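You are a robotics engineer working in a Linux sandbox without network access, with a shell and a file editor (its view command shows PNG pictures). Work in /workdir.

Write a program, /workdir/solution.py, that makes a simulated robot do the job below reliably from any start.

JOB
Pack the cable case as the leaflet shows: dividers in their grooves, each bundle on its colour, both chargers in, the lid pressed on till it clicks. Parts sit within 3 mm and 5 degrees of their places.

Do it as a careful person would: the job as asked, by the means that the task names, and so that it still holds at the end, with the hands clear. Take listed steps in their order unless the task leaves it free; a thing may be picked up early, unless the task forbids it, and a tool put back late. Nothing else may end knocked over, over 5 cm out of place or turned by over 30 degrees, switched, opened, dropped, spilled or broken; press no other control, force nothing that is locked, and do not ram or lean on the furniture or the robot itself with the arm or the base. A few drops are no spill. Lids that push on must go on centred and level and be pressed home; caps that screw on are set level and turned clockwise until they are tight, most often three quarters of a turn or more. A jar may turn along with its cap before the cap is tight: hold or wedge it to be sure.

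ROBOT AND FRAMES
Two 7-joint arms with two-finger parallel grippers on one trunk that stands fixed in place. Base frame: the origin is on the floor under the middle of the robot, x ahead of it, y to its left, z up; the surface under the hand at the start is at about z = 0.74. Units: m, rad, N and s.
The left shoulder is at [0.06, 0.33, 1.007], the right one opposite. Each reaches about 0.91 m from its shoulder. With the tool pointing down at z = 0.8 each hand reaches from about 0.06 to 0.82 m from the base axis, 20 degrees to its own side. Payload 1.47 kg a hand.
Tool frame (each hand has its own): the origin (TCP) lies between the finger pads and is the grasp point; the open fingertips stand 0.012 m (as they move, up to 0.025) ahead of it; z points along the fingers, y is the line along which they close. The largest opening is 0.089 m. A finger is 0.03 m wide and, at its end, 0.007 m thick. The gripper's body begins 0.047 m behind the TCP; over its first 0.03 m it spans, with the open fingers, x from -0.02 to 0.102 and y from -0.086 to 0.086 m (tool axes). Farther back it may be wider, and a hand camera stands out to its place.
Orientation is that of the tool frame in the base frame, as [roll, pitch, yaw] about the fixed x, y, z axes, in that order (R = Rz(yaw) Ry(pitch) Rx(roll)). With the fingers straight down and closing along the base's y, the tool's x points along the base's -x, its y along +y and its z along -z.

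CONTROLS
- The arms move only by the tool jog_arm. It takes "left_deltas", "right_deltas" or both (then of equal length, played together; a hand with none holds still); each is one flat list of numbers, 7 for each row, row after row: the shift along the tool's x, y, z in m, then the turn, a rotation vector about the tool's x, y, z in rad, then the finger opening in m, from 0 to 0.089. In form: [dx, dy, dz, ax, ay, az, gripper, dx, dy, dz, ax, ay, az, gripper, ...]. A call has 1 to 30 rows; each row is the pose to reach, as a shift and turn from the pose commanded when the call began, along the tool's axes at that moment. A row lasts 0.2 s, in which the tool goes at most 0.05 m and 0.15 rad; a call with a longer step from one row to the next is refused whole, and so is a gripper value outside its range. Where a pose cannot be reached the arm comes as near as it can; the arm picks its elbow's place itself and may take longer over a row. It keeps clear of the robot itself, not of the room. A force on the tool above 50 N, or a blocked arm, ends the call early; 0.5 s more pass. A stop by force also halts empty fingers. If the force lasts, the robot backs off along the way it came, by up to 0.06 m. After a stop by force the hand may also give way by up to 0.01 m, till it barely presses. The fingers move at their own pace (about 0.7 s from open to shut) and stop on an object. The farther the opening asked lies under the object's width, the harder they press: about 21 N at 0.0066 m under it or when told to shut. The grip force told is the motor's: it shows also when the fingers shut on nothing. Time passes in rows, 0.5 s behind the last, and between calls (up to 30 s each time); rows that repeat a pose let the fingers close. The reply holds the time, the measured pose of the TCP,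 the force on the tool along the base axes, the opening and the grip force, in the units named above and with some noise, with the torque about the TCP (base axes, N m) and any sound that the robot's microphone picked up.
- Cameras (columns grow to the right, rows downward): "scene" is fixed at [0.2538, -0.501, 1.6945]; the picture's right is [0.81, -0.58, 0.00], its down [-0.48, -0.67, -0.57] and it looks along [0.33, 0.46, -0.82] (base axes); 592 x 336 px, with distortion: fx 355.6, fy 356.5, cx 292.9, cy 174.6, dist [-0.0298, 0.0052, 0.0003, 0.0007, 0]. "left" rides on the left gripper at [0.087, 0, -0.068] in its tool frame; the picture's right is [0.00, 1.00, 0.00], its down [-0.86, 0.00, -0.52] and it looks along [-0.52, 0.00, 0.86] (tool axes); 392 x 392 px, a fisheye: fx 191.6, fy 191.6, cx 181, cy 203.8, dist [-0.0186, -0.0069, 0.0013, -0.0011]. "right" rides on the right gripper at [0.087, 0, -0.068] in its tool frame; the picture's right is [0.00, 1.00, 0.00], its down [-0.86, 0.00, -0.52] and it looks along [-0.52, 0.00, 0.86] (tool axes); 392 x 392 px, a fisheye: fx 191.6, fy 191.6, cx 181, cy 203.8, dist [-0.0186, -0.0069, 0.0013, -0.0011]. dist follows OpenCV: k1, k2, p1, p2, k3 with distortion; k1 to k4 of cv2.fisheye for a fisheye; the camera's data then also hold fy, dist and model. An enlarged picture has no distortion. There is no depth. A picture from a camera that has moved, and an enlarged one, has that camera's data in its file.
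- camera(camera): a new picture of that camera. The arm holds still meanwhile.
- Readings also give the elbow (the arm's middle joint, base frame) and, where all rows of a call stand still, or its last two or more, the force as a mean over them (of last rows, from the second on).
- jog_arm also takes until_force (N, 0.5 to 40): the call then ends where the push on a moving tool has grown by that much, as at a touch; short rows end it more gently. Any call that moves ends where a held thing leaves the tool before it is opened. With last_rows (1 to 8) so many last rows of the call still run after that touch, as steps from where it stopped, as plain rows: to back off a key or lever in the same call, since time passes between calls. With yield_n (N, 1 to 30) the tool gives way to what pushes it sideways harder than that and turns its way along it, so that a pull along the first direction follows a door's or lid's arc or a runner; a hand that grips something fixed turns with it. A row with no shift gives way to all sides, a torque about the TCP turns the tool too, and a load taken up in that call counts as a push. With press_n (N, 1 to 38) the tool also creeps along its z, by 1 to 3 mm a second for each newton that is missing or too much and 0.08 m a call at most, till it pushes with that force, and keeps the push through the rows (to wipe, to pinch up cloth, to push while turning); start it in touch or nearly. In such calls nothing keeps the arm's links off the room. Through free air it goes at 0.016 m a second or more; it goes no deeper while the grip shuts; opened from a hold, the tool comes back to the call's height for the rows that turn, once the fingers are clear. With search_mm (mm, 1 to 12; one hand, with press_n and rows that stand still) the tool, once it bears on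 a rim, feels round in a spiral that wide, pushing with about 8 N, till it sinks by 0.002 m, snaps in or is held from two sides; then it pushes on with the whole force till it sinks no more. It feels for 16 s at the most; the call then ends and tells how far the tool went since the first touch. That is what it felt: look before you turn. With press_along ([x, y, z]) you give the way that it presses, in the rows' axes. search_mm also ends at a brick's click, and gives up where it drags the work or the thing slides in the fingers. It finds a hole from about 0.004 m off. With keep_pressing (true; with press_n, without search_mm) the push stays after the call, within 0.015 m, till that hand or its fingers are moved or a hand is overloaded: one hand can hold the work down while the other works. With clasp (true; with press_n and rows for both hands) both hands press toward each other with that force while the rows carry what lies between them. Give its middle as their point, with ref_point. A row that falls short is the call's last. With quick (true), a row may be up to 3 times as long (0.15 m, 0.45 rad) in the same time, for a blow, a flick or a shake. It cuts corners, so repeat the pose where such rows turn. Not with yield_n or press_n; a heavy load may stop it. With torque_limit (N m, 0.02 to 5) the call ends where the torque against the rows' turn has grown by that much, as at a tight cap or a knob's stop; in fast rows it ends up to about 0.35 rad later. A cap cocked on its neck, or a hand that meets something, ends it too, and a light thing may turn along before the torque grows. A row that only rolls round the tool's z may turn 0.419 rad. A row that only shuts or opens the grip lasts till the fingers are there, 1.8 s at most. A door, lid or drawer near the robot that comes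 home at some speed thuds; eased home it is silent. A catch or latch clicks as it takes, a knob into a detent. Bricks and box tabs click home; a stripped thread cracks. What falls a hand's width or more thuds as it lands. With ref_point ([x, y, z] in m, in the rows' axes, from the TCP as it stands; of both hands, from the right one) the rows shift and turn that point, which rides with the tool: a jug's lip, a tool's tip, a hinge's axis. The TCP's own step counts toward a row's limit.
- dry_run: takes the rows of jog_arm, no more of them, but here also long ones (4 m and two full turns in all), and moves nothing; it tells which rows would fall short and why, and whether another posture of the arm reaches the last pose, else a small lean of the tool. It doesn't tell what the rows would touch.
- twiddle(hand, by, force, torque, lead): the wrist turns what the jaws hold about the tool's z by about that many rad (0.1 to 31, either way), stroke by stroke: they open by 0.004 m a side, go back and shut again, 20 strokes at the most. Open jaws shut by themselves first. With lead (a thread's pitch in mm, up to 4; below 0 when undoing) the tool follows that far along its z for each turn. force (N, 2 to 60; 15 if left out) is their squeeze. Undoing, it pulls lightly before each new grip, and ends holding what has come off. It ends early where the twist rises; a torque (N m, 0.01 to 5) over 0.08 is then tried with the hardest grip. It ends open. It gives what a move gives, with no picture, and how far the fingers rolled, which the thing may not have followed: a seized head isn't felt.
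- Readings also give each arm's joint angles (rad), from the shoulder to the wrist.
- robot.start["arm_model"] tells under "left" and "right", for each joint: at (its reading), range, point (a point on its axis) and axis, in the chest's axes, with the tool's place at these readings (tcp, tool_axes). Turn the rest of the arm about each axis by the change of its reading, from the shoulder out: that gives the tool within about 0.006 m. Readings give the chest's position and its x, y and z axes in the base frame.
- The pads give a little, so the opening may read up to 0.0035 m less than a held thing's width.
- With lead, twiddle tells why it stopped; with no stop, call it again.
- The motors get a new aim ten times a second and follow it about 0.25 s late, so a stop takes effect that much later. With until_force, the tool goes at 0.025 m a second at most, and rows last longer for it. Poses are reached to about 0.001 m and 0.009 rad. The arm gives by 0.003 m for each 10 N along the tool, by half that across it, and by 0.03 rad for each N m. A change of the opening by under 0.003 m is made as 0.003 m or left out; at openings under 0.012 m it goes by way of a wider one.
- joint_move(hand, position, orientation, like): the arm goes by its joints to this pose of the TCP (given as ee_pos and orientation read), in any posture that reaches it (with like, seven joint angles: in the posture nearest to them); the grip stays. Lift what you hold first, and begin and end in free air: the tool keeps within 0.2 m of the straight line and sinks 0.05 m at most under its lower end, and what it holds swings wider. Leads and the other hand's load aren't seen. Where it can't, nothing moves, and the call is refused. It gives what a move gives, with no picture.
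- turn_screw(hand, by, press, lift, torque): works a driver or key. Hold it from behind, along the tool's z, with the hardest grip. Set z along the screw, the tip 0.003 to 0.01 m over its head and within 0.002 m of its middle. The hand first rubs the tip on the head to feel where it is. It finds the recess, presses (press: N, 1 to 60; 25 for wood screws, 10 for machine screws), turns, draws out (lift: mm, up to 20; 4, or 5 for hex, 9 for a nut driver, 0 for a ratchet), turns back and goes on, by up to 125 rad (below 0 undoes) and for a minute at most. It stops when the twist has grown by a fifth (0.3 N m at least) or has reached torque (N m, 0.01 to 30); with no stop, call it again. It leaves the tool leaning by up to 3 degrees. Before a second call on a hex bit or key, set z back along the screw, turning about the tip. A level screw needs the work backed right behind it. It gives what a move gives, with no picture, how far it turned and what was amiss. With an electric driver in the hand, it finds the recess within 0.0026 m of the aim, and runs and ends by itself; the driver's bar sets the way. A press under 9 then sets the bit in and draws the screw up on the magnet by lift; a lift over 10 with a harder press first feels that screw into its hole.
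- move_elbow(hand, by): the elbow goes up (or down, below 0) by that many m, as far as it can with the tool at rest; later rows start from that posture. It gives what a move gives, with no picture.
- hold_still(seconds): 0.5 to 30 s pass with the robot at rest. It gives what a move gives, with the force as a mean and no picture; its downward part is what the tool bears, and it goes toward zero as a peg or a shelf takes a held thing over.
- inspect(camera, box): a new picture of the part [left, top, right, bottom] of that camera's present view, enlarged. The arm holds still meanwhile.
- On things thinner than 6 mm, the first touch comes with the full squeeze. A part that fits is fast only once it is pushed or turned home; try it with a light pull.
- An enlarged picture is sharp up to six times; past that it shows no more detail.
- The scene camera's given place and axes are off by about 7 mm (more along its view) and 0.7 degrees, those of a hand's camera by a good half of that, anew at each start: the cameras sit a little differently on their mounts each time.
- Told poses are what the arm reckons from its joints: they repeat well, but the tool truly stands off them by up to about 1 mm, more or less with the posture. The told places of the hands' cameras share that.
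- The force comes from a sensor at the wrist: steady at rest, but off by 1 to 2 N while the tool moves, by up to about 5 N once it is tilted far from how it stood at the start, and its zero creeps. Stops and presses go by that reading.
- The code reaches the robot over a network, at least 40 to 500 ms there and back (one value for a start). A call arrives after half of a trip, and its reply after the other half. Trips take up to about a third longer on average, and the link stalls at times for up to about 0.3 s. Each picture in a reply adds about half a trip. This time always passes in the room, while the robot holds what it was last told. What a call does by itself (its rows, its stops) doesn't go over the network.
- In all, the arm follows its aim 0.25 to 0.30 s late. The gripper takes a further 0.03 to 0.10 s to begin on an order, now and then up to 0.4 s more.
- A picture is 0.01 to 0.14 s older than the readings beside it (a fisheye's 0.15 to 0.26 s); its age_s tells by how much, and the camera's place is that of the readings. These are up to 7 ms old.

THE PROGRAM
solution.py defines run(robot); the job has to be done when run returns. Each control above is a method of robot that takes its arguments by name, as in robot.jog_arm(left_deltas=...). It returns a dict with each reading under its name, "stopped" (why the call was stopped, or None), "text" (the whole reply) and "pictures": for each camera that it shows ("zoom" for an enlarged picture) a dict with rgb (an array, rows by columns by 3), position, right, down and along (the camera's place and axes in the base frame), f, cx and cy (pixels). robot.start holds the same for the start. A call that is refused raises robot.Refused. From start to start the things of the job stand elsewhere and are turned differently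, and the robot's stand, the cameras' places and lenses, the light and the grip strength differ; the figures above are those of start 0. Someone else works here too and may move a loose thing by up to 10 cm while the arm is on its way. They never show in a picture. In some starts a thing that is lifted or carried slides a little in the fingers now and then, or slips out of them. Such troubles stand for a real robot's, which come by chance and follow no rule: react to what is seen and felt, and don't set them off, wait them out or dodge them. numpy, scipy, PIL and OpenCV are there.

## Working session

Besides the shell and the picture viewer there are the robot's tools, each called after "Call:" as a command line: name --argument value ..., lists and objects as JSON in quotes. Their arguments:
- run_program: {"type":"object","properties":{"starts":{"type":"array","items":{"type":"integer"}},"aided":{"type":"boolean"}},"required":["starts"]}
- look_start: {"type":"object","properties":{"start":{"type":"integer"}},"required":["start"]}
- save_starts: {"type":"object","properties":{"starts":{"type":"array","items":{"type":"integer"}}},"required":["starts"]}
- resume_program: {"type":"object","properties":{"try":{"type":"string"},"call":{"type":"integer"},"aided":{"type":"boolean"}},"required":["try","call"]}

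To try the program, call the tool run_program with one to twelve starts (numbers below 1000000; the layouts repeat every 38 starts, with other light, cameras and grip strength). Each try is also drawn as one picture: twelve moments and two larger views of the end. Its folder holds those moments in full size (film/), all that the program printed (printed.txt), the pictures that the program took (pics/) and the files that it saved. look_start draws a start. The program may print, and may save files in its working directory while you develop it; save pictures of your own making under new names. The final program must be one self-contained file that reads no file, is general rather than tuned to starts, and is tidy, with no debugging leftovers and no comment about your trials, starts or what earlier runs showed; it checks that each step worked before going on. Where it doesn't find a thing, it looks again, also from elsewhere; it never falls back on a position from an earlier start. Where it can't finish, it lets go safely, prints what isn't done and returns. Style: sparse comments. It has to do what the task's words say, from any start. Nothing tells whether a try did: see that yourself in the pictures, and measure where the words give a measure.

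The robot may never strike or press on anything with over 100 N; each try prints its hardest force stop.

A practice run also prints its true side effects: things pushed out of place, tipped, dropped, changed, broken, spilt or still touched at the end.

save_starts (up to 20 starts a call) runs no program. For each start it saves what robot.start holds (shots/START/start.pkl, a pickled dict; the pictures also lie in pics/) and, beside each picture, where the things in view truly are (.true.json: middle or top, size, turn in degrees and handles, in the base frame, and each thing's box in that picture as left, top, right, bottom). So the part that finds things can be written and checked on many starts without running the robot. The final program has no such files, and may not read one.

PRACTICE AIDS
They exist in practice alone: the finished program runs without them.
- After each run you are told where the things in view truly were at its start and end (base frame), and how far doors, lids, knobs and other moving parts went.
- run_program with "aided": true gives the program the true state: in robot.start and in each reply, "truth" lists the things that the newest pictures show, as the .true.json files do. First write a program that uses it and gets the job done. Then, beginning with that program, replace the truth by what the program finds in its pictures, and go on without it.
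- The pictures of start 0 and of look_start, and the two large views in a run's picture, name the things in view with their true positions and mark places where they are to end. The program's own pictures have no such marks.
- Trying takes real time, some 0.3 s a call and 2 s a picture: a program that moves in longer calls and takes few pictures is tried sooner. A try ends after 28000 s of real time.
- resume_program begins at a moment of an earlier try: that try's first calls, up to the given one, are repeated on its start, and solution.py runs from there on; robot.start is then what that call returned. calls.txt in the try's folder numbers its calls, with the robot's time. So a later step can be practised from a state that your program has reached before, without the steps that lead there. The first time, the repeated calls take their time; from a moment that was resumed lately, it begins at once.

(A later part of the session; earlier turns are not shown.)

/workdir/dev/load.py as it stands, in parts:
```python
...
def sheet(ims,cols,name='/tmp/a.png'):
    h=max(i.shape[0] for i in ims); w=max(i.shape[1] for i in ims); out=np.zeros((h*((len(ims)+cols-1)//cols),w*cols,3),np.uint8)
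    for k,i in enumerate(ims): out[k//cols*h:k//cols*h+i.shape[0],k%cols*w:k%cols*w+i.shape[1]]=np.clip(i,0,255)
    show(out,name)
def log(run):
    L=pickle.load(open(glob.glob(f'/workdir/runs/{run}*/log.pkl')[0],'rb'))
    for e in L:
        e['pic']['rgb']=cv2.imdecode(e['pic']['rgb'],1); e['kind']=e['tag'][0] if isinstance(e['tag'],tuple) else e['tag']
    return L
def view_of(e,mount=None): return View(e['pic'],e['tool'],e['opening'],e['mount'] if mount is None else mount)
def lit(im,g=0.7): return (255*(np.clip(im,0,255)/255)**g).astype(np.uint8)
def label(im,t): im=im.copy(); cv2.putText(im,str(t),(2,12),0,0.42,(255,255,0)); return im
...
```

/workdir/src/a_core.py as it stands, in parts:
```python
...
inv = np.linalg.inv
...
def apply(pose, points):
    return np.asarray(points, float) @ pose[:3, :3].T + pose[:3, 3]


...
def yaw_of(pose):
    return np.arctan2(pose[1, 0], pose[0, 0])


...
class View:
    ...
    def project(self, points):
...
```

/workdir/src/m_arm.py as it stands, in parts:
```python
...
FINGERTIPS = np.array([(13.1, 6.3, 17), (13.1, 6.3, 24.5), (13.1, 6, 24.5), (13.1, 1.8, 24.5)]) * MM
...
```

```bash
cd /workdir && cat src/q_pack.py
```

```text
class Packer(Bench):
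    """The steps of the leaflet."""

    def set_divider(self, groove):
        seat = shift(0, GROOVES[groove], FLOOR)
        for rough in self.search(divider_blobs, (0.05, -0.275), 34 * MM, MM):
            grasp = self.plan(
                Grasp(rough @ end, approach, hold, seat @ way)
                for approach, hold in pinches(shift(-0.004, 0, 0.013), (0,), (15, 22, 8, 30, 0))
                for end in HALF_TURNS for way in HALF_TURNS
            )
            if grasp:
                break
        else:
            raise Setback("no divider was found")

        def sight(arm, pose):
            view = arm.look(apply(pose, (0.005, 0, DIVIDER_TOP)), 0.08)
            return refine(view, raised(pose, arm.height + 3 * MM - pose[2, 3]), divider_outline, 10 * MM, LYING, 0.55)

        self.take(grasp, sight, 0.016, (1.5 * MM, 4.5 * MM))
        self.insert_divider(grasp)
        self.release(0.014)
        grasp.arm.rise(0.05)
        view = grasp.arm.look(apply(self.case @ seat, (0, 0, DIVIDER_TOP)), 0.08)
        if refine(view, self.case @ seat, divider_outline, 2 * MM, LYING, 0.5) is None:
            raise Setback("the divider is not in its grooves")

    def insert_divider(self, grasp):
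        """Puts the end under the camera into its groove, swings the other end in and lowers both."""
        arm, slope, depth = grasp.arm, 4.5 * DEG, 5.5 * MM

        def pose(sunk, tilt, along, side=0.0, swing=0.0):
            corner = grasp.seat @ shift(DIVIDER_END + along, side, RIM - FLOOR - sunk)
            return corner @ turn(z=-swing / (2 * DIVIDER_END)) @ turn(y=tilt) @ shift(-DIVIDER_END) @ grasp.hold

        self.hover(arm, pose(-0.012, slope, 0))
        view = arm.look(apply(grasp.carried, (0.045, 0, DIVIDER_TOP)), 0.04)
        seen = refine(view, grasp.carried, divider_outline, 2 * MM, (3 * MM, MM, 0.3 * MM, 0.002, 0.003, 0.01), 0.45)
        if seen is None:
            raise Setback("the divider was not seen in the fingers")
        grasp.hold = inv(seen) @ arm.tool
        offsets = np.array([0, 0.5, -0.5, 0.1, 1, -1, -0.2, 1.5, -1.5]) * MM
        side = self.probe(arm, lambda side: [self.case @ pose(sunk, slope, -1.2 * MM, side) for sunk in (-3 * MM, depth)],
                          offsets)
        tilt = 3.3 * DEG
        for attempt, swing in enumerate(np.array([0, 0.9, -0.9, 1.8, -1.8, 0.9, -0.9, 2.7, -2.7]) * MM):
            along = (0.2 + 0.25 * attempt) * MM
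            arm.follow([self.case @ pose(depth, tilt, along, side, swing)])
            if arm.feel(self.case @ pose(depth, 0, along, side, swing), force=2.5):
                self.robot.probes.append('abcdefghi'[attempt])
                break
            tilt = tilt_of(arm.tool @ inv(grasp.hold)) - 0.4 * DEG
        else:
            raise Setback("the divider did not find its second groove")
        floor = raised(arm.aim, depth - (RIM - FLOOR))
        arm.feel(raised(floor, 4 * MM), force=6, pace=2.5 * MM)
        arm.feel(raised(floor, -3 * MM), force=6)
        if arm.tool[2, 3] > floor[2, 3] + 2.2 * MM:
            raise Setback("the divider stuck in its grooves")

    def free_spots(self):
        """Poses on the bare table in front of the board, x along the table."""
        view = self.inspect(apply(self.origin, (-0.15, 0, 0)), 0.27)[1][0]
        for y in (0, 0.06, -0.06, 0.12, -0.12, 0.18, -0.18):
            spot = self.origin @ shift(-0.15, y, TABLE - self.origin[2, 3]) @ turn(z=np.pi / 2)
            chart = Chart(view, spot, 0.08, 0.045, 3 * MM)
            red, green, blue = chart.rgb[chart.seen].T
            if chart.seen.mean() > 0.8 and ((red > green) & (green > 1.15 * blue) & (blue > 0.35 * red)).mean() > 0.99:
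                yield spot

    def set_aside(self, thing, holds, follow_up, sight, gap, widths):
        """Moves a thing to a free spot, turned so that follow_up(pose) offers a grasp that works."""
        places = (spot @ turn(z=yaw * DEG) for spot in self.free_spots() for yaw in (0, 180, 25, -25, 155, -155))
        places = list(itertools.islice((place for place in places if self.plan(follow_up(place))), 6))
        grasp = self.plan(Grasp(thing, approach, hold, inv(self.case) @ place)
                          for approach, hold in holds for place in places)
        if grasp is None:
            raise Setback("it lies out of reach")
        place = self.case @ grasp.seat
        self.take(grasp, sight, gap, widths)
        grasp.arm.travel(raised(place @ grasp.hold, 0.02))
        grasp.arm.feel(raised(place @ grasp.hold, -4 * MM), pace=1.5 * MM)
        self.release(gap)
        grasp.arm.rise(0.05)
        return place

    def examine_bundle(self, colour, centre):
        views = self.inspect(centre, 0.175, 0.08, (0.045, -0.045))[1]
        return measure_bundle(views, colour, centre, self.off_limits)

    def find_bundle(self, colour):
        def blobs(chart, ignore):
            return (place_of(box) for _, box in bundle_blobs(chart, colour, ignore))

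        for centre in self.search(blobs, (0.08, 0.31), 13 * MM, 1.3 * MM):
            if (bundle := self.examine_bundle(colour, centre)) is not None:
                return bundle
        raise Setback(f"the {COLOURS[colour]} bundle was not found")

    def lay_bundle(self, colour):
        seat, tip = shift(0, LANES[colour], FLOOR), TIPS[colour]

        def plug_grasps(bundle):
            """Only the fingers' lower corners take the plug, so that they fit into the lane."""
            for lean in np.array([30, 25, 35, 20, 40]) * DEG:
                corner = tip[0] - 0.7 * MM + 0.02 * (lean - 30 * DEG)
                hold = pinch(shift(corner + 0.015 * np.cos(lean), 0.85 * tip[1], tip[2] - 5.9 * MM), 0, lean)
                yield Grasp(bundle, hold, hold, seat)

        def sight(arm, pose):
            view = arm.look(apply(pose, (0, 0, 0.015)), 0.072)
            trace = trace_bundle(view, colour, apply(pose, (0, 0, 0.015)), self.off_limits)
            if trace is None:
                return None
            tip_height, loop_height = apply(pose, [tip, LOOPS[colour]])[:, 2]
            seen = bundle_pose(colour, at_height(view, trace[0], tip_height), at_height(view, trace[2], loop_height))
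            return seen if distance(seen, pose) < 6 * MM else None

        bundle = self.find_bundle(colour)
        if tilt_of(bundle) > 40 * DEG:
            raise Setback("the bundle lies upside down")
        if (grasp := self.plan(plug_grasps(bundle))) is None:
            holds = list(pinches(shift(0.0055, 0, 0.007), (0, np.pi), (0, 10, 20, 30), ROLLS))
            place = self.set_aside(bundle, holds, plug_grasps, sight, 0.038, (0.017, 0.03))
            bundle = self.examine_bundle(colour, apply(place, (0, 0, 0.013)))
            if bundle is None or (grasp := self.plan(plug_grasps(bundle))) is None:
                raise Setback("the bundle did not stay as it was set down")
        self.take(grasp, sight, 0.021, (9.5 * MM, 13 * MM))
        self.lower_bundle(grasp, colour)

    def lower_bundle(self, grasp, colour):
        arm, tip = grasp.arm, TIPS[colour]
        other_lane = shift(0, LANES[(2, 3, 4, 1, 2)[colour]], RIM + 0.014)
        self.hover(arm, other_lane @ grasp.hold)
        carried = grasp.carried
        view = arm.look(apply(carried, (0, 0, 0.015)), 0.068)
        chart = Chart(view, carried @ shift(z=0.015), 0.08, 0.04, 0.7 * MM)
        blob, _ = next(bundle_blobs(chart, colour, ~chart.within(carried, 0.075, 0.032)), (None, None))
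        if blob is None:
            raise Setback("the bundle was not seen in the fingers")
        loop = chart.middle(blob & (chart.x > 2 * MM))
        seen = bundle_pose(colour, apply(carried, tip), loop)
        seen = shift(*loop - apply(seen, LOOPS[colour])) @ seen
        print('  inhand', change_of(inv(carried) @ seen)[[0, 1, 5]] * 1000)
        hold = inv(seen) @ arm.tool
        corner, back = apply(hold, [(-0.015, 0, 0.025), (-0.015, 0, 0.008)])
        squeeze = corner[1] - np.clip(corner[1], -0.8 * MM, 0.8 * MM)
        goal = (self.case @ grasp.seat @ shift(0.035 + np.clip(-0.063 - back[0], 0, 2 * MM), 0, 0.5 * MM)
                @ turn(z=squeeze / 0.08) @ shift(-0.035) @ hold)
        arm.move(raised(goal, 0.04))
        self.probe(arm, lambda offset: (raised(shift(*offset) @ goal, 0.036), shift(*offset) @ goal),
                   np.array([(0, 0, 0), (0.8, 0, 0), (0.5, 0.8, 0), (0.5, -0.8, 0)]) * MM)
        self.release(arm.opening + 2.6 * MM)
        arm.rise(0.016, pace=4 * MM)
        arm.gap = 0.03
        arm.rise(0.03)

    def seat_charger(self, pocket):
        seat = shift(0, BAY, FLOOR) @ HALF_TURNS[pocket] @ shift(-0.0393)

        def holds(leans, rolls):
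            return list(pinches(shift(0.001, 0, 0.012), (0, np.pi), leans, rolls, 0.036))

        def grasps(charger, leans=(0, 10, 20), rolls=ROLLS[:7]):
            return (Grasp(charger, approach, hold, seat) for approach, hold in holds(leans, rolls))

        def examine(centre):
            return measure_charger(self.inspect(centre, 0.175, 0.06, (0.045, -0.045))[1], centre, self.off_limits)

        def sight(arm, pose):
            view = arm.look(apply(pose, (0, 0, 0.012)), 0.05)
            return refine(view, pose, charger_outline, 7 * MM, (3 * MM, 3 * MM, MM, 0.03, 0.03, 0.05), 0.6)

        for box in self.search(charger_blobs, (0.05, -0.275), 16 * MM, 1.5 * MM):
            if (charger := examine(place_of(box))) is not None:
                break
        else:
            raise Setback("no charger was found")
        if (grasp := self.plan(grasps(charger))) is None:
            place = self.set_aside(charger, holds((0, 10, 20, 30), ROLLS), lambda pose: grasps(pose, (0,), (0,)),
                                   sight, 0.046, (0.034, 0.038))
            charger = examine(apply(place, (0, 0, 0.016)))
            if charger is None or (grasp := self.plan(grasps(charger))) is None:
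                raise Setback("the charger did not stay as it was set down")
        self.take(grasp, sight, 0.046, (0.034, 0.038))
        self.lower_charger(grasp)

    def lower_charger(self, grasp):
        arm = grasp.arm
        self.hover(arm, raised(grasp.seat @ grasp.hold, 0.04))
        view = arm.look(apply(grasp.carried, (0, 0, 0.012)), 0.045)
        seen = refine(view, grasp.carried, charger_outline, 2 * MM, HELD, 0.5)
        if seen is None:
            raise Setback("the charger was not seen in the fingers")
        grasp.hold = inv(seen) @ arm.tool
        goal = self.case @ grasp.seat @ grasp.hold
        arm.move(raised(goal, 0.036))
        arm.feel(raised(goal, 0.021), pace=3 * MM)
        offsets = np.array([(0, 0), (0, 0.6), (0, -0.6), (0.8, 0), (-0.8, 0), (0.8, 1), (-0.8, -1), (0.8, -1), (-0.8, 1)])
        self.probe(arm, lambda offset: [shift(*offset, z) @ goal for z in (0.02, 3 * MM)], offsets * MM)
        arm.feel(raised(arm.aim, -7 * MM), force=4)
        width = arm.opening
        for slack in (1.7, 2.0, 2.3):
            arm.grip(0.0)
            arm.grip(width + slack * MM)
            if arm.squeeze < 1.5:
                break
        self.grasp = None
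        arm.rise(0.016, pace=3 * MM)
        arm.gap = 0.046
        arm.rise(0.03)

    def close_lid(self):
        seat = shift(z=RIM) @ turn(z=np.pi / 2)
        for rough in self.search(lid_blobs, (0.15, 0), LID_TOP, 2 * MM):
            grasp = self.plan(
                Grasp(rough @ end, approach, hold, seat @ way)
                for approach, hold in pinches(shift(z=LID_TOP + 2 * MM), (0,), (10, 0, 20, 30, 40), ROLLS[:7])
                for end in HALF_TURNS for way in HALF_TURNS if (rough @ end)[:3, 0] @ (self.case @ seat @ way)[:3, 0] > -0.1
            )
            if grasp:
                break
        else:
            raise Setback("the lid was not found")

        def sight(arm, pose):
            return refine(arm.look(), raised(pose, arm.height - pose[2, 3]), lid_outline, 12 * MM, LYING, 0.55)

        self.take(grasp, sight, 0.034, (0.014, 0.018))
        arm = grasp.arm
        arm.move(raised(grasp.thing @ grasp.hold, 0.012))
        seen = refine(arm.look(), grasp.carried, lid_outline, 2 * MM, (3 * MM, MM, MM, 0.005, 0.01, 0.01), 0.5)
        if seen is None:
            raise Setback("the lid was not seen in the fingers")
        grasp.hold = inv(seen) @ arm.tool

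        def pose(sunk, tilt, gap):
            corner = grasp.seat @ shift(*LID_HALF + gap, -sunk)
            return corner @ turn(-3 * DEG * tilt, 1.2 * DEG * tilt) @ shift(*-LID_HALF) @ grasp.hold

        self.hover(arm, pose(-0.025, 0, 0))
        depth = 4.5 * MM
        self.probe(arm, lambda gap: [self.case @ pose(sunk, 1, gap) for sunk in (-4 * MM, depth)], (2.5 * MM, 4 * MM))
        self.probe(arm, lambda gap: [self.case @ pose(depth, tilt, gap) for tilt in (1, 0)],
                   np.array([-1.2, -2, -3]) * MM, force=4)
        arm.feel(raised(arm.aim, -0.02), force=35, pace=2 * MM)
        if "snap" not in arm.reply["text"] and "click" not in arm.reply["text"]:
            raise Setback("the lid did not click")
        self.release(0.034)
        arm.rise(0.06)

    def pack(self):
        self.prepare()
        for groove in reversed(range(4)):
            self.persist(self.set_divider, groove)
            self.outline = case_outline(dividers=True)
        self.outline = case_outline(patches=False)
        for colour in range(5):
            self.persist(self.lay_bundle, colour)
        for pocket in range(2):
            self.persist(self.seat_charger, pocket)
        self.persist(self.close_lid)
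        for arm in self.arms:
            arm.travel(arm.home)
```

```bash
cd /workdir && cat src/b_case.py src/c_divider.py src/d_bundle.py src/e_charger.py src/f_lid.py
```

```text
# The case. Its origin is the middle of its underside; y runs from the charger bay to the red lane.

COLOURS = ("purple", "blue", "green", "yellow", "red")
HUES = ((272, 28), (212, 18), (128, 26), (52, 11), (4, 14))
CONTRASTS = np.array([(0.3, -1, 0.7), (-1, 0.1, 0.9), (-0.7, 1, -0.3), (0.55, 0.45, -1), (1, -0.5, -0.5)])
BLUISH = np.array([-0.3, 0.1, 1.0])
FLOOR, RIM = 4 * MM, 36 * MM
LANES = (-57.9 + 46 * np.arange(5)) * MM
GROOVES = (-35.1 + 46 * np.arange(4)) * MM
BAY = -116.3 * MM
PATCH_EDGES = np.vstack([
    loop(rectangle(-58 * MM, 58 * MM, y - 16 * MM, y + 16 * MM, FLOOR), weights, 7 * MM)
    for y, weights in zip(LANES, CONTRASTS)
])
OUTER_EDGES = loop(rectangle(-70, 70, -155, 155, 36) * MM, BLUISH, 5 * MM)
INNER_EDGES = np.vstack([
    loop(rectangle(-64, 64, y0, y1, 36)[::-1] * MM, BLUISH, 5 * MM) for y0, y1 in ((-149, -83.6), (-79.5, 149))
])


def colour_mask(rgb, colour):
    hue, saturation, value = cv2.split(cv2.cvtColor(rgb / 255, cv2.COLOR_RGB2HSV))
    middle, width = HUES[colour]
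    least = (0.2, 0.36, 0.38, 0.5, 0.4)[colour]
    return (np.abs((hue - middle + 180) % 360 - 180) < width) & (saturation > least) & (value > 0.07)


def whiteness(rgb):
    return np.maximum(2 * rgb.min(-1) - rgb.max(-1), 0)


def case_outline(dividers=False, patches=True):
    def outline(view, pose):
        eye = apply(inv(pose), view.eye)
        facing = np.cross(INNER_EDGES[:, 3:6], eye - INNER_EDGES[:, :3])[:, 2] < -8 * MM
        edges = [OUTER_EDGES, INNER_EDGES[facing]]
        if patches:
            floor = PATCH_EDGES[:, :3]
            mouth = floor + (eye - floor) * (RIM - FLOOR) / (eye[2] - FLOOR)
            clear = (np.abs(mouth[:, 0]) < 62 * MM) & (mouth[:, 1] > -78 * MM) & (mouth[:, 1] < 147 * MM)
            if dividers:
                lane = LANES[np.abs(floor[:, 1:2] - LANES).argmin(1)]
                clear &= np.abs(mouth[:, 1] - lane) < 19.5 * MM
            edges.append(PATCH_EDGES[clear])
        return np.vstack(edges)

    return outline


def spot_case(view, height):
    """The case's rough pose from its row of five colours, or None."""
    chart = Chart(view, shift(0.55, 0, height + FLOOR), 0.4, 0.65, 4 * MM)
    maps = [cv2.blur(np.float32(colour_mask(chart.rgb, k) & chart.seen), (5, 5)) for k in range(5)]
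    best = 0, None
    for yaw in np.arange(0, 360, 4) * DEG:
        score = 0
        for share, y in zip(maps, LANES):
            total = 0
            for x in (-0.044, -0.015, 0.015, 0.044):
                rows, columns, _ = apply(turn(z=yaw), (x, y, 0)) / chart.pitch
                total = total + cv2.warpAffine(share, np.float32([[1, 0, -columns], [0, 1, -rows]]), share.shape[::-1])
            score = score + np.sqrt(total / 4) / 5
        if score.max() > best[0]:
            x, y, _ = chart.points[score >= score.max() - 1e-3].mean(0)
            best = score.max(), level((x, y, height), yaw)
    return best[1] if best[0] > 0.62 else None


def lanes_agree(view, pose):
    votes = []
    for colour, y in enumerate(LANES):
        points = apply(pose, [(x, y + side, 0.018) for x in np.linspace(-0.04, 0.04, 9) for side in (-0.007, 0.007)])
        points = points[view.sees(points)]
        if len(points) > 8:
            votes.append(np.argmax(CONTRASTS @ view.sample(view.project(points)[None])[0].mean(0)) == colour)
    return 2 * sum(votes) >= len(votes)


def fit_case(view, pose, outline, reach):
    """The case's pose near a guess, or None."""
    found = refine(view, pose, outline, reach, LYING, 0.4)
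    if found is None or not lanes_agree(view, found):
        return None
    return level((*found[:2, 3], pose[2, 3]), yaw_of(found))


def over_case(chart, case):
    """The cells of a chart in which the case is seen."""
    return np.any([
        (np.abs(apply(inv(case), at_height(chart.view, chart.points, case[2, 3] + z))[..., :2]) < (0.072, 0.157)).all(-1)
        for z in (RIM, RIM / 2, 0)
    ], axis=0)


# A divider. Its origin is the middle of its lower edge; x runs along it.

DIVIDER_END, DIVIDER_TOP = 66.5 * MM, 31 * MM
DIVIDER = corners((-DIVIDER_END - 0.2 * MM, -1.7 * MM, 0), (DIVIDER_END + 0.2 * MM, 1.7 * MM, DIVIDER_TOP))


def divider_outline(view, pose):
    return silhouette(view, pose, DIVIDER, BLUISH, 1.3 * MM)


def divider_blobs(chart, ignore):
    """The poses of the standing dividers in a chart drawn at the height of their tops."""
    white = whiteness(chart.rgb) * (chart.seen & ~ignore)
    bright = cv2.dilate(white, np.ones((round(24 * MM / chart.pitch) | 1,) * 2))
    ridge = white - cv2.morphologyEx(white, cv2.MORPH_OPEN, np.ones((round(30 * MM / chart.pitch) | 1,) * 2))
    for blob in chart.blobs((white > 0.62 * bright) & (ridge > 0.5 * chart.view.rgb.mean()), 200e-6):
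        pose, length, width = chart.box(blob)
        if 122 * MM < length < 150 * MM and width < 22 * MM:
            away = -np.sign(apply(inv(pose), chart.view.eye)[1])
            yield pose @ shift(0, away * max(width / 2 - 2.5 * MM, 0), -DIVIDER_TOP)


def sight_divider(view, pose, reach):
    """A standing divider's pose from its top, seen from just above, or None. The end at +x sets its x."""
    chart = Chart(view, pose @ shift(z=DIVIDER_TOP), DIVIDER_END - reach, reach, 0.25 * MM)
    white = whiteness(chart.rgb) * chart.seen
    ridge = white - cv2.morphologyEx(white, cv2.MORPH_OPEN, np.ones((1, 41)))
    rows = (ridge.max(1) > 0.25 * view.rgb.mean()) & (chart.x[:, 0] > 0.015)
    if rows.sum() < 60:
        return None
    weights = np.clip(ridge / ridge.max(1, keepdims=True).clip(1) - 0.4, 0, 0.2)[rows]
    slope, side, _, _ = theilslopes((weights * chart.y[rows]).sum(1) / weights.sum(1), chart.x[rows, 0], method="joint")
    pose = pose @ level((0, side, 0), slope)
    chart = Chart(view, pose @ shift(DIVIDER_END - 5 * MM, 0, DIVIDER_TOP), reach + 5 * MM, 0.9 * MM, 0.1 * MM)
    profile = gaussian_filter1d(whiteness(chart.rgb).mean(1), 2)
    fall = np.argmax(profile < 0.72 * np.minimum(profile[:30].mean(), np.roll(profile, 25)))
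    if fall < 30 or abs(slope) > 0.15:
        return None
    end = fall - 10 + np.argmin(np.gradient(profile)[fall - 10:fall + 10])
    return pose @ shift(chart.x[end, 0] - 5 * MM)


# A bundle. Its origin is the middle of its underside; the small plug lies on top at the -x end.
# By colour: the middles of the plug's tip and of the far loop.

TIPS = np.array([(-53.0, side, 23.4) for side in (-3.4, 0.3, 2.2, 1.8, -2.4)]) * MM
LOOPS = np.array([(28.6, -1.3, 15), (29.4, 1.0, 15), (28.4, 0.5, 15), (30.3, 0.7, 15), (28.2, -0.6, 15)]) * MM


def bundle_blobs(chart, colour, ignore):
    """The bundle-sized patches of a colour, each with its box."""
    chroma = np.ptp(chart.rgb, axis=2) * (colour_mask(chart.rgb, colour) & chart.seen & ~ignore)
    mask = chroma > 0.45 * np.sort(chroma, axis=None)[-round(200e-6 / chart.pitch**2)]
    for blob in chart.blobs(chart.clean(chart.clean(mask, 3 * MM, 1.3 * MM), 9 * chart.pitch), 900e-6):
        blob = binary_fill_holes(blob)
        pose, length, width = chart.box(blob)
        if 75 * MM < length < 135 * MM and 18 * MM < width < 52 * MM:
            yield blob, pose


def find_tip(view, pose, colour, reach_x, reach_y):
    """The plug's metal tip near a pose whose x points into the plug: its middle and its contrast."""
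    chart = Chart(view, pose, reach_x + 12 * MM, reach_y + 12 * MM, 0.33 * MM)
    white = np.log(whiteness(chart.rgb) + 25)
    white[~chart.seen] = np.percentile(white, 10)
    inside = chart.average(white, 0, 0, 4.5 * MM, 5.5 * MM)
    around = np.max([chart.average(white, *np.array(box) * MM)
                     for box in ((0, 7.5, 5, 2), (0, -7.5, 5, 2), (-7.5, 0, 2, 6), (7.5, 0, 3, 6))], axis=0)
    body = chart.average(colour_mask(chart.rgb, colour) & chart.seen, 9 * MM, 0, 6 * MM, 7 * MM)
    score = (inside - around) * np.minimum(2 * body, 1) * chart.within(pose, reach_x, reach_y)
    best = np.unravel_index(score.argmax(), score.shape)
    if score[best] < 0.15:
        return None, 0.0
    near = chart.within(shift(*chart.points[best] - place_of(pose)) @ pose, 6 * MM, 6.5 * MM)
    return chart.middle(near & (white > 0.5 * (inside + around)[best])), score[best]


def trace_bundle(view, colour, centre, ignore):
    """A bundle near a point as one view shows it: its plug's tip and the middles of its two loops."""
    chart = Chart(view, shift(*centre), 0.1, 0.1, 0.7 * MM)
    for blob, box in bundle_blobs(chart, colour, ignore(chart)):
        ends = [box, box @ turn(z=np.pi)]
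        tips = [find_tip(view, end @ shift(-0.056, 0, 0.006), colour, 12 * MM, 16 * MM) for end in ends]
        end, (tip, _) = max(zip(ends, tips), key=lambda pair: pair[1][1])
        if tip is not None:
            loops = [chart.middle(blob & chart.within(end @ shift(x), half, 0.03))
                     for x, half in ((-0.02, 0.022), (0.05, 0.048))]
            return tip, *loops
    return None


def bundle_pose(colour, tip, loop):
    """The pose of an upright bundle with its plug's tip and its far loop at these places."""
    def sighting(start, end):
        x, y, z = end - start
        return level(start, np.arctan2(y, x)) @ turn(y=-np.arctan2(z, np.hypot(x, y)))

    return sighting(tip, loop) @ inv(sighting(TIPS[colour], LOOPS[colour]))


def measure_bundle(views, colour, centre, ignore):
    """A bundle's pose from two views of a point near it, or None. One that is not upright has its roll."""
    traces = [trace_bundle(view, colour, centre, ignore) for view in views]
    if any(trace is None for trace in traces):
        return None
    (tip, miss), (near, _), (far, _) = (crossing(views, points) for points in zip(*traces))
    if miss > 2.5 * MM or abs(norm(far - tip) - 0.083) > 0.009:
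        return None
    axis = level((near + far) / 2, np.arctan2(*(far - near)[1::-1]))
    _, side, rise = apply(inv(axis), tip) - (0, 0, near[2] - far[2])
    if rise > -2 * MM and abs(side) < max(rise, 0) + 6 * MM:
        return bundle_pose(colour, tip, far)
    return axis @ turn(x=np.arctan2(-side, rise)) @ shift(-0.005, 0, -0.014)


# A charger. Its origin is the middle of its body's underside; the prongs point along x.

CHARGER = np.vstack([
    corners(-half, half) + (0, 0, 11.5 * MM)
    for half in np.array([(21, 15.5, 9), (18.5, 18, 8.5), (18.5, 15, 11.5)]) * MM
])


def charger_outline(view, pose):
    return silhouette(view, pose, CHARGER, BLUISH, 2.5 * MM)


def charger_blobs(chart, ignore):
    white = cv2.medianBlur(whiteness(chart.rgb), 3) * (chart.seen & ~ignore)
    mask = white > 0.6 * np.sort(white, axis=None)[-round(500e-6 / chart.pitch**2)]
    for blob in chart.blobs(chart.clean(mask, 3 * MM, 12 * MM), 700e-6):
        pose, length, width = chart.box(blob)
        if 30 * MM < length < 62 * MM and 24 * MM < width < 56 * MM:
            yield pose


def prong_contrast(view, pose):
    chart = Chart(view, pose @ shift(0.031, 0, 0.013), 4 * MM, 14 * MM, 0.25 * MM)
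    profile = chart.rgb.mean(0)
    ridge = np.minimum(*(norm(profile - np.roll(profile, side, 0), axis=1) for side in (-10, 10)))
    ridge = np.minimum(ridge, np.roll(ridge, -51))[np.abs(chart.y[0] + 6.35 * MM) < 3.5 * MM]
    return ridge.max() / view.rgb.mean()


def measure_charger(views, centre, ignore):
    """A charger's pose from two views of a point near it, or None."""
    boxes = []
    for view in views:
        chart = Chart(view, shift(*centre), 0.07, 0.07, MM)
        blobs = charger_blobs(chart, ignore(chart))
        boxes.append(min(blobs, key=lambda box: norm(place_of(box) - centre), default=None))
        if boxes[-1] is None:
            return None
    x, y, z = crossing(views, [place_of(box) for box in boxes])[0]
    guesses = [level((x, y, np.clip(z - centre[2], -0.01, 0.01) + centre[2] - 0.016), yaw_of(boxes[0]) + k * np.pi / 2)
               for k in range(2)]
    spread, reaches = (4 * MM, 4 * MM, 5 * MM, 0.15, 0.15, 0.15), np.array([5, 4, 3, 2, 1.5, 1, 0.8]) * MM
    pose, _, share = max((fit(views, guess, charger_outline, spread, reaches) for guess in guesses), key=lambda r: r[2])
    ends = [pose, pose @ turn(z=np.pi)]
    contrasts = [sum(prong_contrast(view, end) for view in views) for end in ends]
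    return ends[np.argmax(contrasts)] if share > 0.55 and max(contrasts) > 2 * min(contrasts) else None


# The lid. Its origin is the middle of its lower edge; its handle runs along x.

LID_HALF, LID_TOP = np.array([158.5, 73.5]) * MM, 11.5 * MM
LID = corners((*-LID_HALF, 0), (*LID_HALF, LID_TOP))


def lid_outline(view, pose):
    return silhouette(view, pose, LID, BLUISH, 5 * MM)


def lid_blobs(chart, ignore):
    rgb = cv2.blur(chart.rgb, (5, 5))
    greyness = whiteness(rgb) / (rgb.max(2) + 1)
    for least in np.arange(0.4, 0.9, 0.025):
        for blob in chart.blobs(chart.clean((greyness > least) & ~ignore, 0, 40 * MM), 0.03):
            pose, length, width = chart.box(blob)
            if abs(length - 2 * LID_HALF[0]) < 25 * MM and abs(width - 2 * LID_HALF[1]) < 22 * MM:
                yield pose @ shift(z=-LID_TOP)
```

```bash
cd /workdir && cat dev/rec.py dev/run.py dev/load.py dev/tr.sh dev/x2.py; ls runs | tail -8; ls runs/*024* | head -30
```

```text
import pickle, sys, traceback
np.set_printoptions(precision=2, suppress=True, linewidth=200)
class Recorder:
    def __init__(s, robot):
        s.r, s.start, s.Refused, s.log, s.last, s.n, s.arms, s.tag = robot, robot.start, robot.Refused, [], robot.start, 0, {}, None
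    def __getattr__(s, name):
        def call(**kw):
            s.n += 1
            r = getattr(s.r, name)(**kw); s.last = {**s.last, **r}
            if name in ('camera', 'inspect'):
                h = kw['camera']; p = dict(r['pictures']['zoom' if name == 'inspect' else h])
                p['rgb'] = cv2.imencode('.png', p['rgb'])[1]
                stack = [f.name for f in traceback.extract_stack()[:-1]]
                e = dict(n=s.n, side=h, pic=p, stack=stack[stack.index('run') + 1:] if 'run' in stack else stack, truth=r.get('truth'), clock=s.last['clock'], tag=s.tag)
                if h != 'scene':
                    T = s.arms[h].tool
                    e.update(tool=T, opening=s.arms[h].opening, mount=s.arms[h].mount, height=getattr(s.arms[h], 'height', None), case=s.job.case)
                s.log.append(e)
            return r
        return call
    def things(s, name): return [t for t in s.last['truth'] if t['name'] == name]
    def dump(s): pickle.dump(s.log, open('log.pkl', 'wb'))
    def attach(s, job):
        s.job = job; s.arms = {a.side: a for a in job.arms}
class Watch(Recorder):
    """Logs the true state: slides in the hand, stops, results."""
    ref = None
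    def __getattr__(s, name):
        inner = Recorder.__getattr__(s, name)
        def call(**kw):
            r = inner(**kw); g = s.job.grasp if 'job' in s.__dict__ else None
            if name == 'jog_arm':
                h = 'left' if 'left_deltas' in kw else 'right'
                T = shift(*r[h + '_ee_pos']); T[:3, :3] = Rotation.from_euler('xyz', r[h + '_orientation']).as_matrix()
                heard = [l for l in r['text'].split('\n') if 'heard' in l]
                s.trace.write(f"{s.n} t{r['clock']} {[f.name for f in traceback.extract_stack()[:-1] if f.name not in ('follow','call','persist','pack','run','<module>')][-3:]} {h} {(apply(inv(s.job.case), place_of(T)) * 1000).round(1) if s.job.case is not None else ''} F{r[h + '_force']} el{r[h + '_elbow'][1]:.2f},{r[h + '_joint angles'][2]:.1f} op{r[h + '_opening']} g{r[h + '_grip_force']} {(r['stopped'] or '').replace('the force on the tool changed by as much as was asked','TOUCH').split(';')[0]} {heard or ''}\n")
                if r['stopped'] and 'as much as was asked' not in r['stopped']: print('  #', s.n, r['stopped'][:90])
                if heard: print('  #', s.n, heard)
                if g and r.get('truth'):
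                    c = apply(T @ inv(g.hold), (0, 0, 0.013)); t = min([t for t in r['truth'] if 'yaw' in t] or [dict(centre=(0,0,0),name='',yaw=0,tilt=0)], key=lambda t: norm(c - t['centre']) + (t['name'] in ('cable case', 'green work board')))
                    p = apply(inv(T), t['centre']) * 1000
                    s.trace.write(f"      {t['name']} in tool {p.round(1)} yaw {t['yaw']} tilt {t['tilt']}\n")
                    if s.ref is None or s.ref[0] is not g: s.ref = [g, p, 0]
                    s.ref[2] += 1
                    if norm(p - s.ref[1]) > 3.2:
                        if s.ref[2] > 1: print('  # slid', s.n, t['name'], (p - s.ref[1]).round(0), 'tilt', t['tilt'], 'op', r[h + '_opening'])
                        s.ref[1] = p
            return r
        return call
def verdict(truth):
    """Errors of the parts from their places, in the true case's frame."""
    c = [t for t in truth if t['name'] == 'cable case']
    if not c: return 'no case'
    c = c[0]; yaw = (c['yaw'] + 180) % 180 - 90; C = level((*c['centre'][:2], 0.748), np.radians(yaw)); out = []
    for t in truth:
        if 'yaw' not in t: continue
        p = apply(inv(C), t['centre']) * 1000; a = t['yaw'] - yaw
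        if abs(p[0]) > 75 or abs(p[1]) > 160: continue
        if t['name'] == 'case divider': d = p - (0, GROOVES[np.abs(GROOVES * 1000 - p[1]).argmin()] * 1000, 19.5); a = (a + 90) % 180 - 90
        elif t['name'] == 'cable bundle': d = p - (0, LANES[np.abs(LANES * 1000 - p[1]).argmin()] * 1000, 17)
        elif t['name'] == 'travel charger': d = p - (31 * np.sign(p[0]), BAY * 1000, 15.3); a = (a - 90 * np.sign(p[0]) + 180) % 360 - 180
        elif t['name'] == 'case lid': d = p - (0, 0, 43); a = a % 180 - 90
        else: continue
        out.append(f"{t['name'].split()[1][:3]}({d[0]:.0f},{d[1]:.0f},{d[2]:.0f},{a:.0f},t{t['tilt']})" + ('!!' if norm(d) > 2.9 or abs(a) > 4 or t['tilt'] > 4 else ''))
    return f"{len(out)}: " + ' '.join(out).replace('-0,', '0,')
def run(robot):
    R = Watch(robot); R.trace = open('trace.txt', 'w'); job = Packer(R); R.attach(job)
    probe = job.probe
    def counted(arm, stroke, offsets, force=3.0):
        n = R.n; r = probe(arm, stroke, offsets, force); R.trace.write(f'   probe {(R.n - n) // 2}\n'); R.probes.append((R.n - n) // 2); return r
    job.probe = counted; R.probes = []
    try: MAIN(job, R)
    except Setback as e: print('GAVE UP', e)
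    finally:
        R.dump(); R.trace.close(); print('probes', ''.join(map(str, R.probes)))
        if R.last.get('truth'): print(verdict(R.last['truth']))
def MAIN(job, R): job.pack()
import pickle,json,time,glob,sys,os
for _f in sorted(glob.glob('/workdir/src/*.py')): exec(compile(open(_f).read(),_f,'exec'))
from PIL import Image
np.set_printoptions(precision=2,suppress=True,linewidth=200)
def things(s):
    T=json.load(open(f'/workdir/shots/{s}/pics/000_scene.true.json'))['things']
    for h in('left','right'):
        for t in json.load(open(f'/workdir/shots/{s}/pics/000_{h}.true.json'))['things']:
            if not any(u['centre']==t['centre'] for u in T): T.append(t)
    return T
def show(im,name='/tmp/a.png'): Image.fromarray(np.clip(im,0,255).astype(np.uint8)).save(name)
def sheet(ims,cols,name='/tmp/a.png'):
    h=max(i.shape[0] for i in ims); w=max(i.shape[1] for i in ims); out=np.zeros((h*((len(ims)+cols-1)//cols),w*cols,3),np.uint8)
    for k,i in enumerate(ims): out[k//cols*h:k//cols*h+i.shape[0],k%cols*w:k%cols*w+i.shape[1]]=np.clip(i,0,255)
    show(out,name)
def log(run):
    L=pickle.load(open(glob.glob(f'/workdir/runs/{run}*/log.pkl')[0],'rb'))
    for e in L:
        e['pic']['rgb']=cv2.imdecode(e['pic']['rgb'],1); e['kind']=e['tag'][0] if isinstance(e['tag'],tuple) else e['tag']
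    return L
def view_of(e,mount=None): return View(e['pic'],e['tool'],e['opening'],e['mount'] if mount is None else mount)
def lit(im,g=0.7): return (255*(np.clip(im,0,255)/255)**g).astype(np.uint8)
def label(im,t): im=im.copy(); cv2.putText(im,str(t),(2,12),0,0.42,(255,255,0)); return im
def dots(im,uv,c=(255,0,255),k=1):
    for u in uv: cv2.circle(im,tuple(int(round((a+.5)*k-.5)) for a in u),0,c,-1)
    return im
RUNS=['020_start%d'%s for s in (4,8,12,23,27,29,35,66,70)]
def true_pose(t,d=0): return level((*t['centre'][:2],t['centre'][2]-t['size'][2]/2),np.radians(t['yaw']+d))
#!/bin/bash
# tr.sh run from to
awk -v a=$2 -v b=$3 '/^[0-9]/{n=$1} n>=a && n<=b' /workdir/runs/$1*/trace.txt | sed -e "s/[\']//g" -e 's/stopped in row/row/' -e 's/ (\(left\|right\) hand)//' -e 's/\[[a-zA-Z_]*, \([a-z_]*\), \([a-z_]*\)\]/\1.\2/' | awk '/^[0-9]/{printf "\n%s",$0;next}{sub(/^ +(case |cable |travel )?/," | ");sub(/in tool /,"");printf "%s",$0}END{print ""}' | tr -s ' ' | cut -c1-200
def MAIN(job, R):
    job.prepare(); arm = job.arms[1]
    rough = next(job.search(divider_blobs, (0.05, -0.275), 34 * MM, MM))
    if rough[1, 0] < 0: rough = rough @ turn(z=np.pi)
    hold = pinch(shift(-0.004, 0, 0.013), 0, 15 * DEG); arm.gap = 0.016; P = raised(rough, arm.height + 3 * MM - rough[2, 3])
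    def meas(tag, P):
        out = []
        for k in range(2):
            v = arm.look(apply(P, (0.03, 0, DIVIDER_TOP)), 0.06); p = sight_divider(v, P, 10 * MM)
            out.append(None if p is None else (apply(inv(P), apply(p, (DIVIDER_END - 0.02, 0, 0)))[:2] * 1000 - (46.5, 0)).round(1))
        t = min(R.things('case divider'), key=lambda t: norm(t['centre'] - place_of(P)))
        print(tag, *out, 'true', (apply(inv(P), t['centre']) * 1000).round(1)); return p
    for h in (0.08, 0.04, 0.02, 0.0):
        arm.travel(raised(P @ hold, h)); p = meas(h, P)
        if h == 0.04: P = p; print('moved')
    arm.grip(0); meas('shut', P); H = inv(P) @ arm.tool
    arm.rise(0.045); meas('up', arm.tool @ inv(H))
    arm.travel(raised(job.case @ shift(0, 0.1, 0.05) @ H, 0)); meas('case', arm.tool @ inv(H))
    arm.travel(raised(P @ H, 0.045)); meas('back', arm.tool @ inv(H))
021_start6
022_start0
023_start0
023_start14
023_start5
023_start6
024_start0
024_start6
runs/024_start0:
calls.txt
film
film.png
log.pkl
pics
printed.txt
solution.py
trace.txt

runs/024_start6:
calls.txt
film
film.png
log.pkl
pics
printed.txt
solution.py
trace.txt
```

```bash
cd /workdir && cat runs/024_start0/printed.txt runs/024_start6/printed.txt; cat > /tmp/t1.py <<'E'
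exec(open('/workdir/dev/load.py').read())
for r in ('024_start0','024_start6'):
    L=log(r)
    for k,e in enumerate(L): print(k,e['n'],e['side'],e['stack'][-3:],e['pic']['rgb'].shape, (e['tool'][:3,3]*1000).round(0), round(np.degrees(yaw_of(e['tool']))), e['opening'])
    break
E
python3 /tmp/t1.py
```

```text
cal 0.747 0.8 [1.54 0.35 0.  ] 0.84
cal 0.7474 0.7 [ 1.11 -1.91  0.  ] 0.83
0.08 [ 0.6 -3.2] [ 0.6 -3.3] true [ 1.1 -0.5 15.6]
0.04 [ 0.8 -3.2] [ 0.8 -3.2] true [ 1.1 -0.5 15.6]
moved
0.02 [-0.   0.1] [-0.1 -0. ] true [ 0.3  2.6 15.6]
0.0 [-0.3  0.2] [-0.3  0.2] true [ 0.3  2.6 15.6]
shut [-0.1 -0.8] [-0.1 -0.8] true [ 0.3  1.6 15.6]
up [-0.2 -0.7] [-0.1 -0.7] true [-0.2  1.2 16.3]
case [-2.5  1.1] [-2.5  1.2] true [-2.9  1.7 16. ]
back [-0. -1.] [-0.1 -1.1] true [ 0.3  1.6 15.9]
probes 
0: 
cal 0.7473 0.7 [ 0.7  -0.45  0.  ] 0.79
cal 0.7473 0.3 [2.02 1.93 0.  ] 0.87
0.08 [-3.4 -0.4] [-3.5 -0.4] true [ 0.2 -1.1 15.7]
0.04 [-3.6 -0.4] [-3.6 -0.4] true [ 0.2 -1.1 15.7]
moved
0.02 [-0.  -0.2] [-0.  -0.2] true [ 3.8 -0.7 15.7]
0.0 [-0.2  0. ] [-0.2 -0. ] true [ 3.8 -0.7 15.7]
shut [-0.1  0.5] [-0.1  0.5] true [ 3.8 -0.7 16.7]
up [0.1 0.6] [0.2 0.6] true [ 3.8 -0.  15.7]
case [ 2.3 -0.7] [ 2.4 -0.7] true [ 3.5 -0.3 16.9]
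back [-0.3  0.5] [-0.3  0.6] true [ 3.1 -0.7 16.6]
probes 
no case
0 4 left ['calibrate', 'look', 'call'] (392, 392, 3) [592.  56. 897.] -35 0.0
1 7 left ['calibrate', 'look', 'call'] (392, 392, 3) [546. -10. 898.] -149 0.0
2 10 left ['calibrate', 'look', 'call'] (392, 392, 3) [546. -10. 898.] -35 0.0
3 13 left ['calibrate', 'look', 'call'] (392, 392, 3) [546. -10. 898.] 80 0.0
4 15 left ['calibrate', 'look', 'call'] (392, 392, 3) [500. -76. 898.] -35 0.0
5 19 left ['calibrate', 'look', 'call'] (392, 392, 3) [539.  66. 776.] -1 0.0
6 21 left ['fingertip_offset', 'look', 'call'] (392, 392, 3) [539.  66. 806.] -1 0.0
7 24 right ['calibrate', 'look', 'call'] (392, 392, 3) [500.  57. 898.] 33 0.0
8 27 right ['calibrate', 'look', 'call'] (392, 392, 3) [544. -10. 898.] -81 0.0
9 30 right ['calibrate', 'look', 'call'] (392, 392, 3) [544. -10. 898.] 34 0.0
10 33 right ['calibrate', 'look', 'call'] (392, 392, 3) [544. -10. 898.] 148 0.0
11 36 right ['calibrate', 'look', 'call'] (392, 392, 3) [589. -76. 898.] 34 0.0
12 40 right ['calibrate', 'look', 'call'] (392, 392, 3) [535.  73. 776.] 0 0.0
13 42 right ['fingertip_offset', 'look', 'call'] (392, 392, 3) [535.  72. 807.] 0 0.0
14 44 right ['inspect', 'look', 'call'] (392, 392, 3) [ 526. -287.  933.] 5 0.0
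15 46 right ['meas', 'look', 'call'] (392, 392, 3) [ 510. -302.  871.] 90 0.016
16 47 right ['meas', 'look', 'call'] (392, 392, 3) [ 510. -302.  871.] 90 0.016
17 49 right ['meas', 'look', 'call'] (392, 392, 3) [ 510. -301.  831.] 90 0.016
18 50 right ['meas', 'look', 'call'] (392, 392, 3) [ 510. -301.  831.] 90 0.016
19 52 right ['meas', 'look', 'call'] (392, 392, 3) [ 513. -301.  811.] 90 0.016
20 53 right ['meas', 'look', 'call'] (392, 392, 3) [ 513. -301.  811.] 90 0.016
21 55 right ['meas', 'look', 'call'] (392, 392, 3) [ 513. -300.  791.] 90 0.016
22 56 right ['meas', 'look', 'call'] (392, 392, 3) [ 513. -300.  791.] 90 0.016
23 58 right ['meas', 'look', 'call'] (392, 392, 3) [ 512. -300.  791.] 90 0.0032
24 59 right ['meas', 'look', 'call'] (392, 392, 3) [ 512. -300.  791.] 90 0.0032
25 61 right ['meas', 'look', 'call'] (392, 392, 3) [ 513. -301.  836.] 90 0.0028
26 62 right ['meas', 'look', 'call'] (392, 392, 3) [ 513. -301.  836.] 90 0.0028
27 64 right ['meas', 'look', 'call'] (392, 392, 3) [535.  88. 838.] 0 0.0028
28 65 right ['meas', 'look', 'call'] (392, 392, 3) [535.  88. 838.] 0 0.0028
29 67 right ['meas', 'look', 'call'] (392, 392, 3) [ 512. -300.  836.] 90 0.0028
30 68 right ['meas', 'look', 'call'] (392, 392, 3) [ 512. -300.  836.] 90 0.0028
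```

```bash
cd /workdir && cat > /tmp/t1.py <<'E'
exec(open('/workdir/dev/load.py').read())
ims=[]
for r in ('024_start0','024_start6'):
    L=log(r)
    for k in (25,27,29):
        e=L[k]; v=view_of(e); im=lit(e['pic']['rgb'],0.6).copy()
        print(r,k,(inv(e['tool'])@v.told)[:3,3]*1000, Rotation.from_matrix((inv(e['tool'])@v.told)[:3,:3]).as_rotvec()*1000, v.focal, v.centre)
        P=np.vstack([FINGERTIPS+(0,0.0014,0),(FINGERTIPS+(0,0.0014,0))*(1,-1,1)])
        for u in v.project(apply(e['tool'],P)): cv2.circle(im,tuple(u.round().astype(int)),1,(255,0,255),-1)
        ims.append(label(im,f'{r} {k}'))
sheet(ims,3)
E
python3 /tmp/t1.py
```

```text
024_start0 25 [ 88.34  -0.25 -66.9 ] [-425.11 -426.13 1527.68] [256.6 256.6] [206.3 210.7]
024_start0 27 [ 86.44  -2.01 -67.3 ] [-426.22 -428.9  1527.43] [256.6 256.6] [206.3 210.7]
024_start0 29 [ 88.81   0.05 -67.09] [-425.21 -426.35 1529.1 ] [256.6 256.6] [206.3 210.7]
024_start6 25 [ 84.89   0.62 -67.93] [-427.35 -426.11 1529.59] [209.8 209.8] [182.9 225.6]
024_start6 27 [ 87.01   1.78 -67.53] [-425.91 -424.63 1529.44] [209.8 209.8] [182.9 225.6]
024_start6 29 [ 84.7    0.72 -68.03] [-427.35 -425.97 1528.91] [209.8 209.8] [182.9 225.6]
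```

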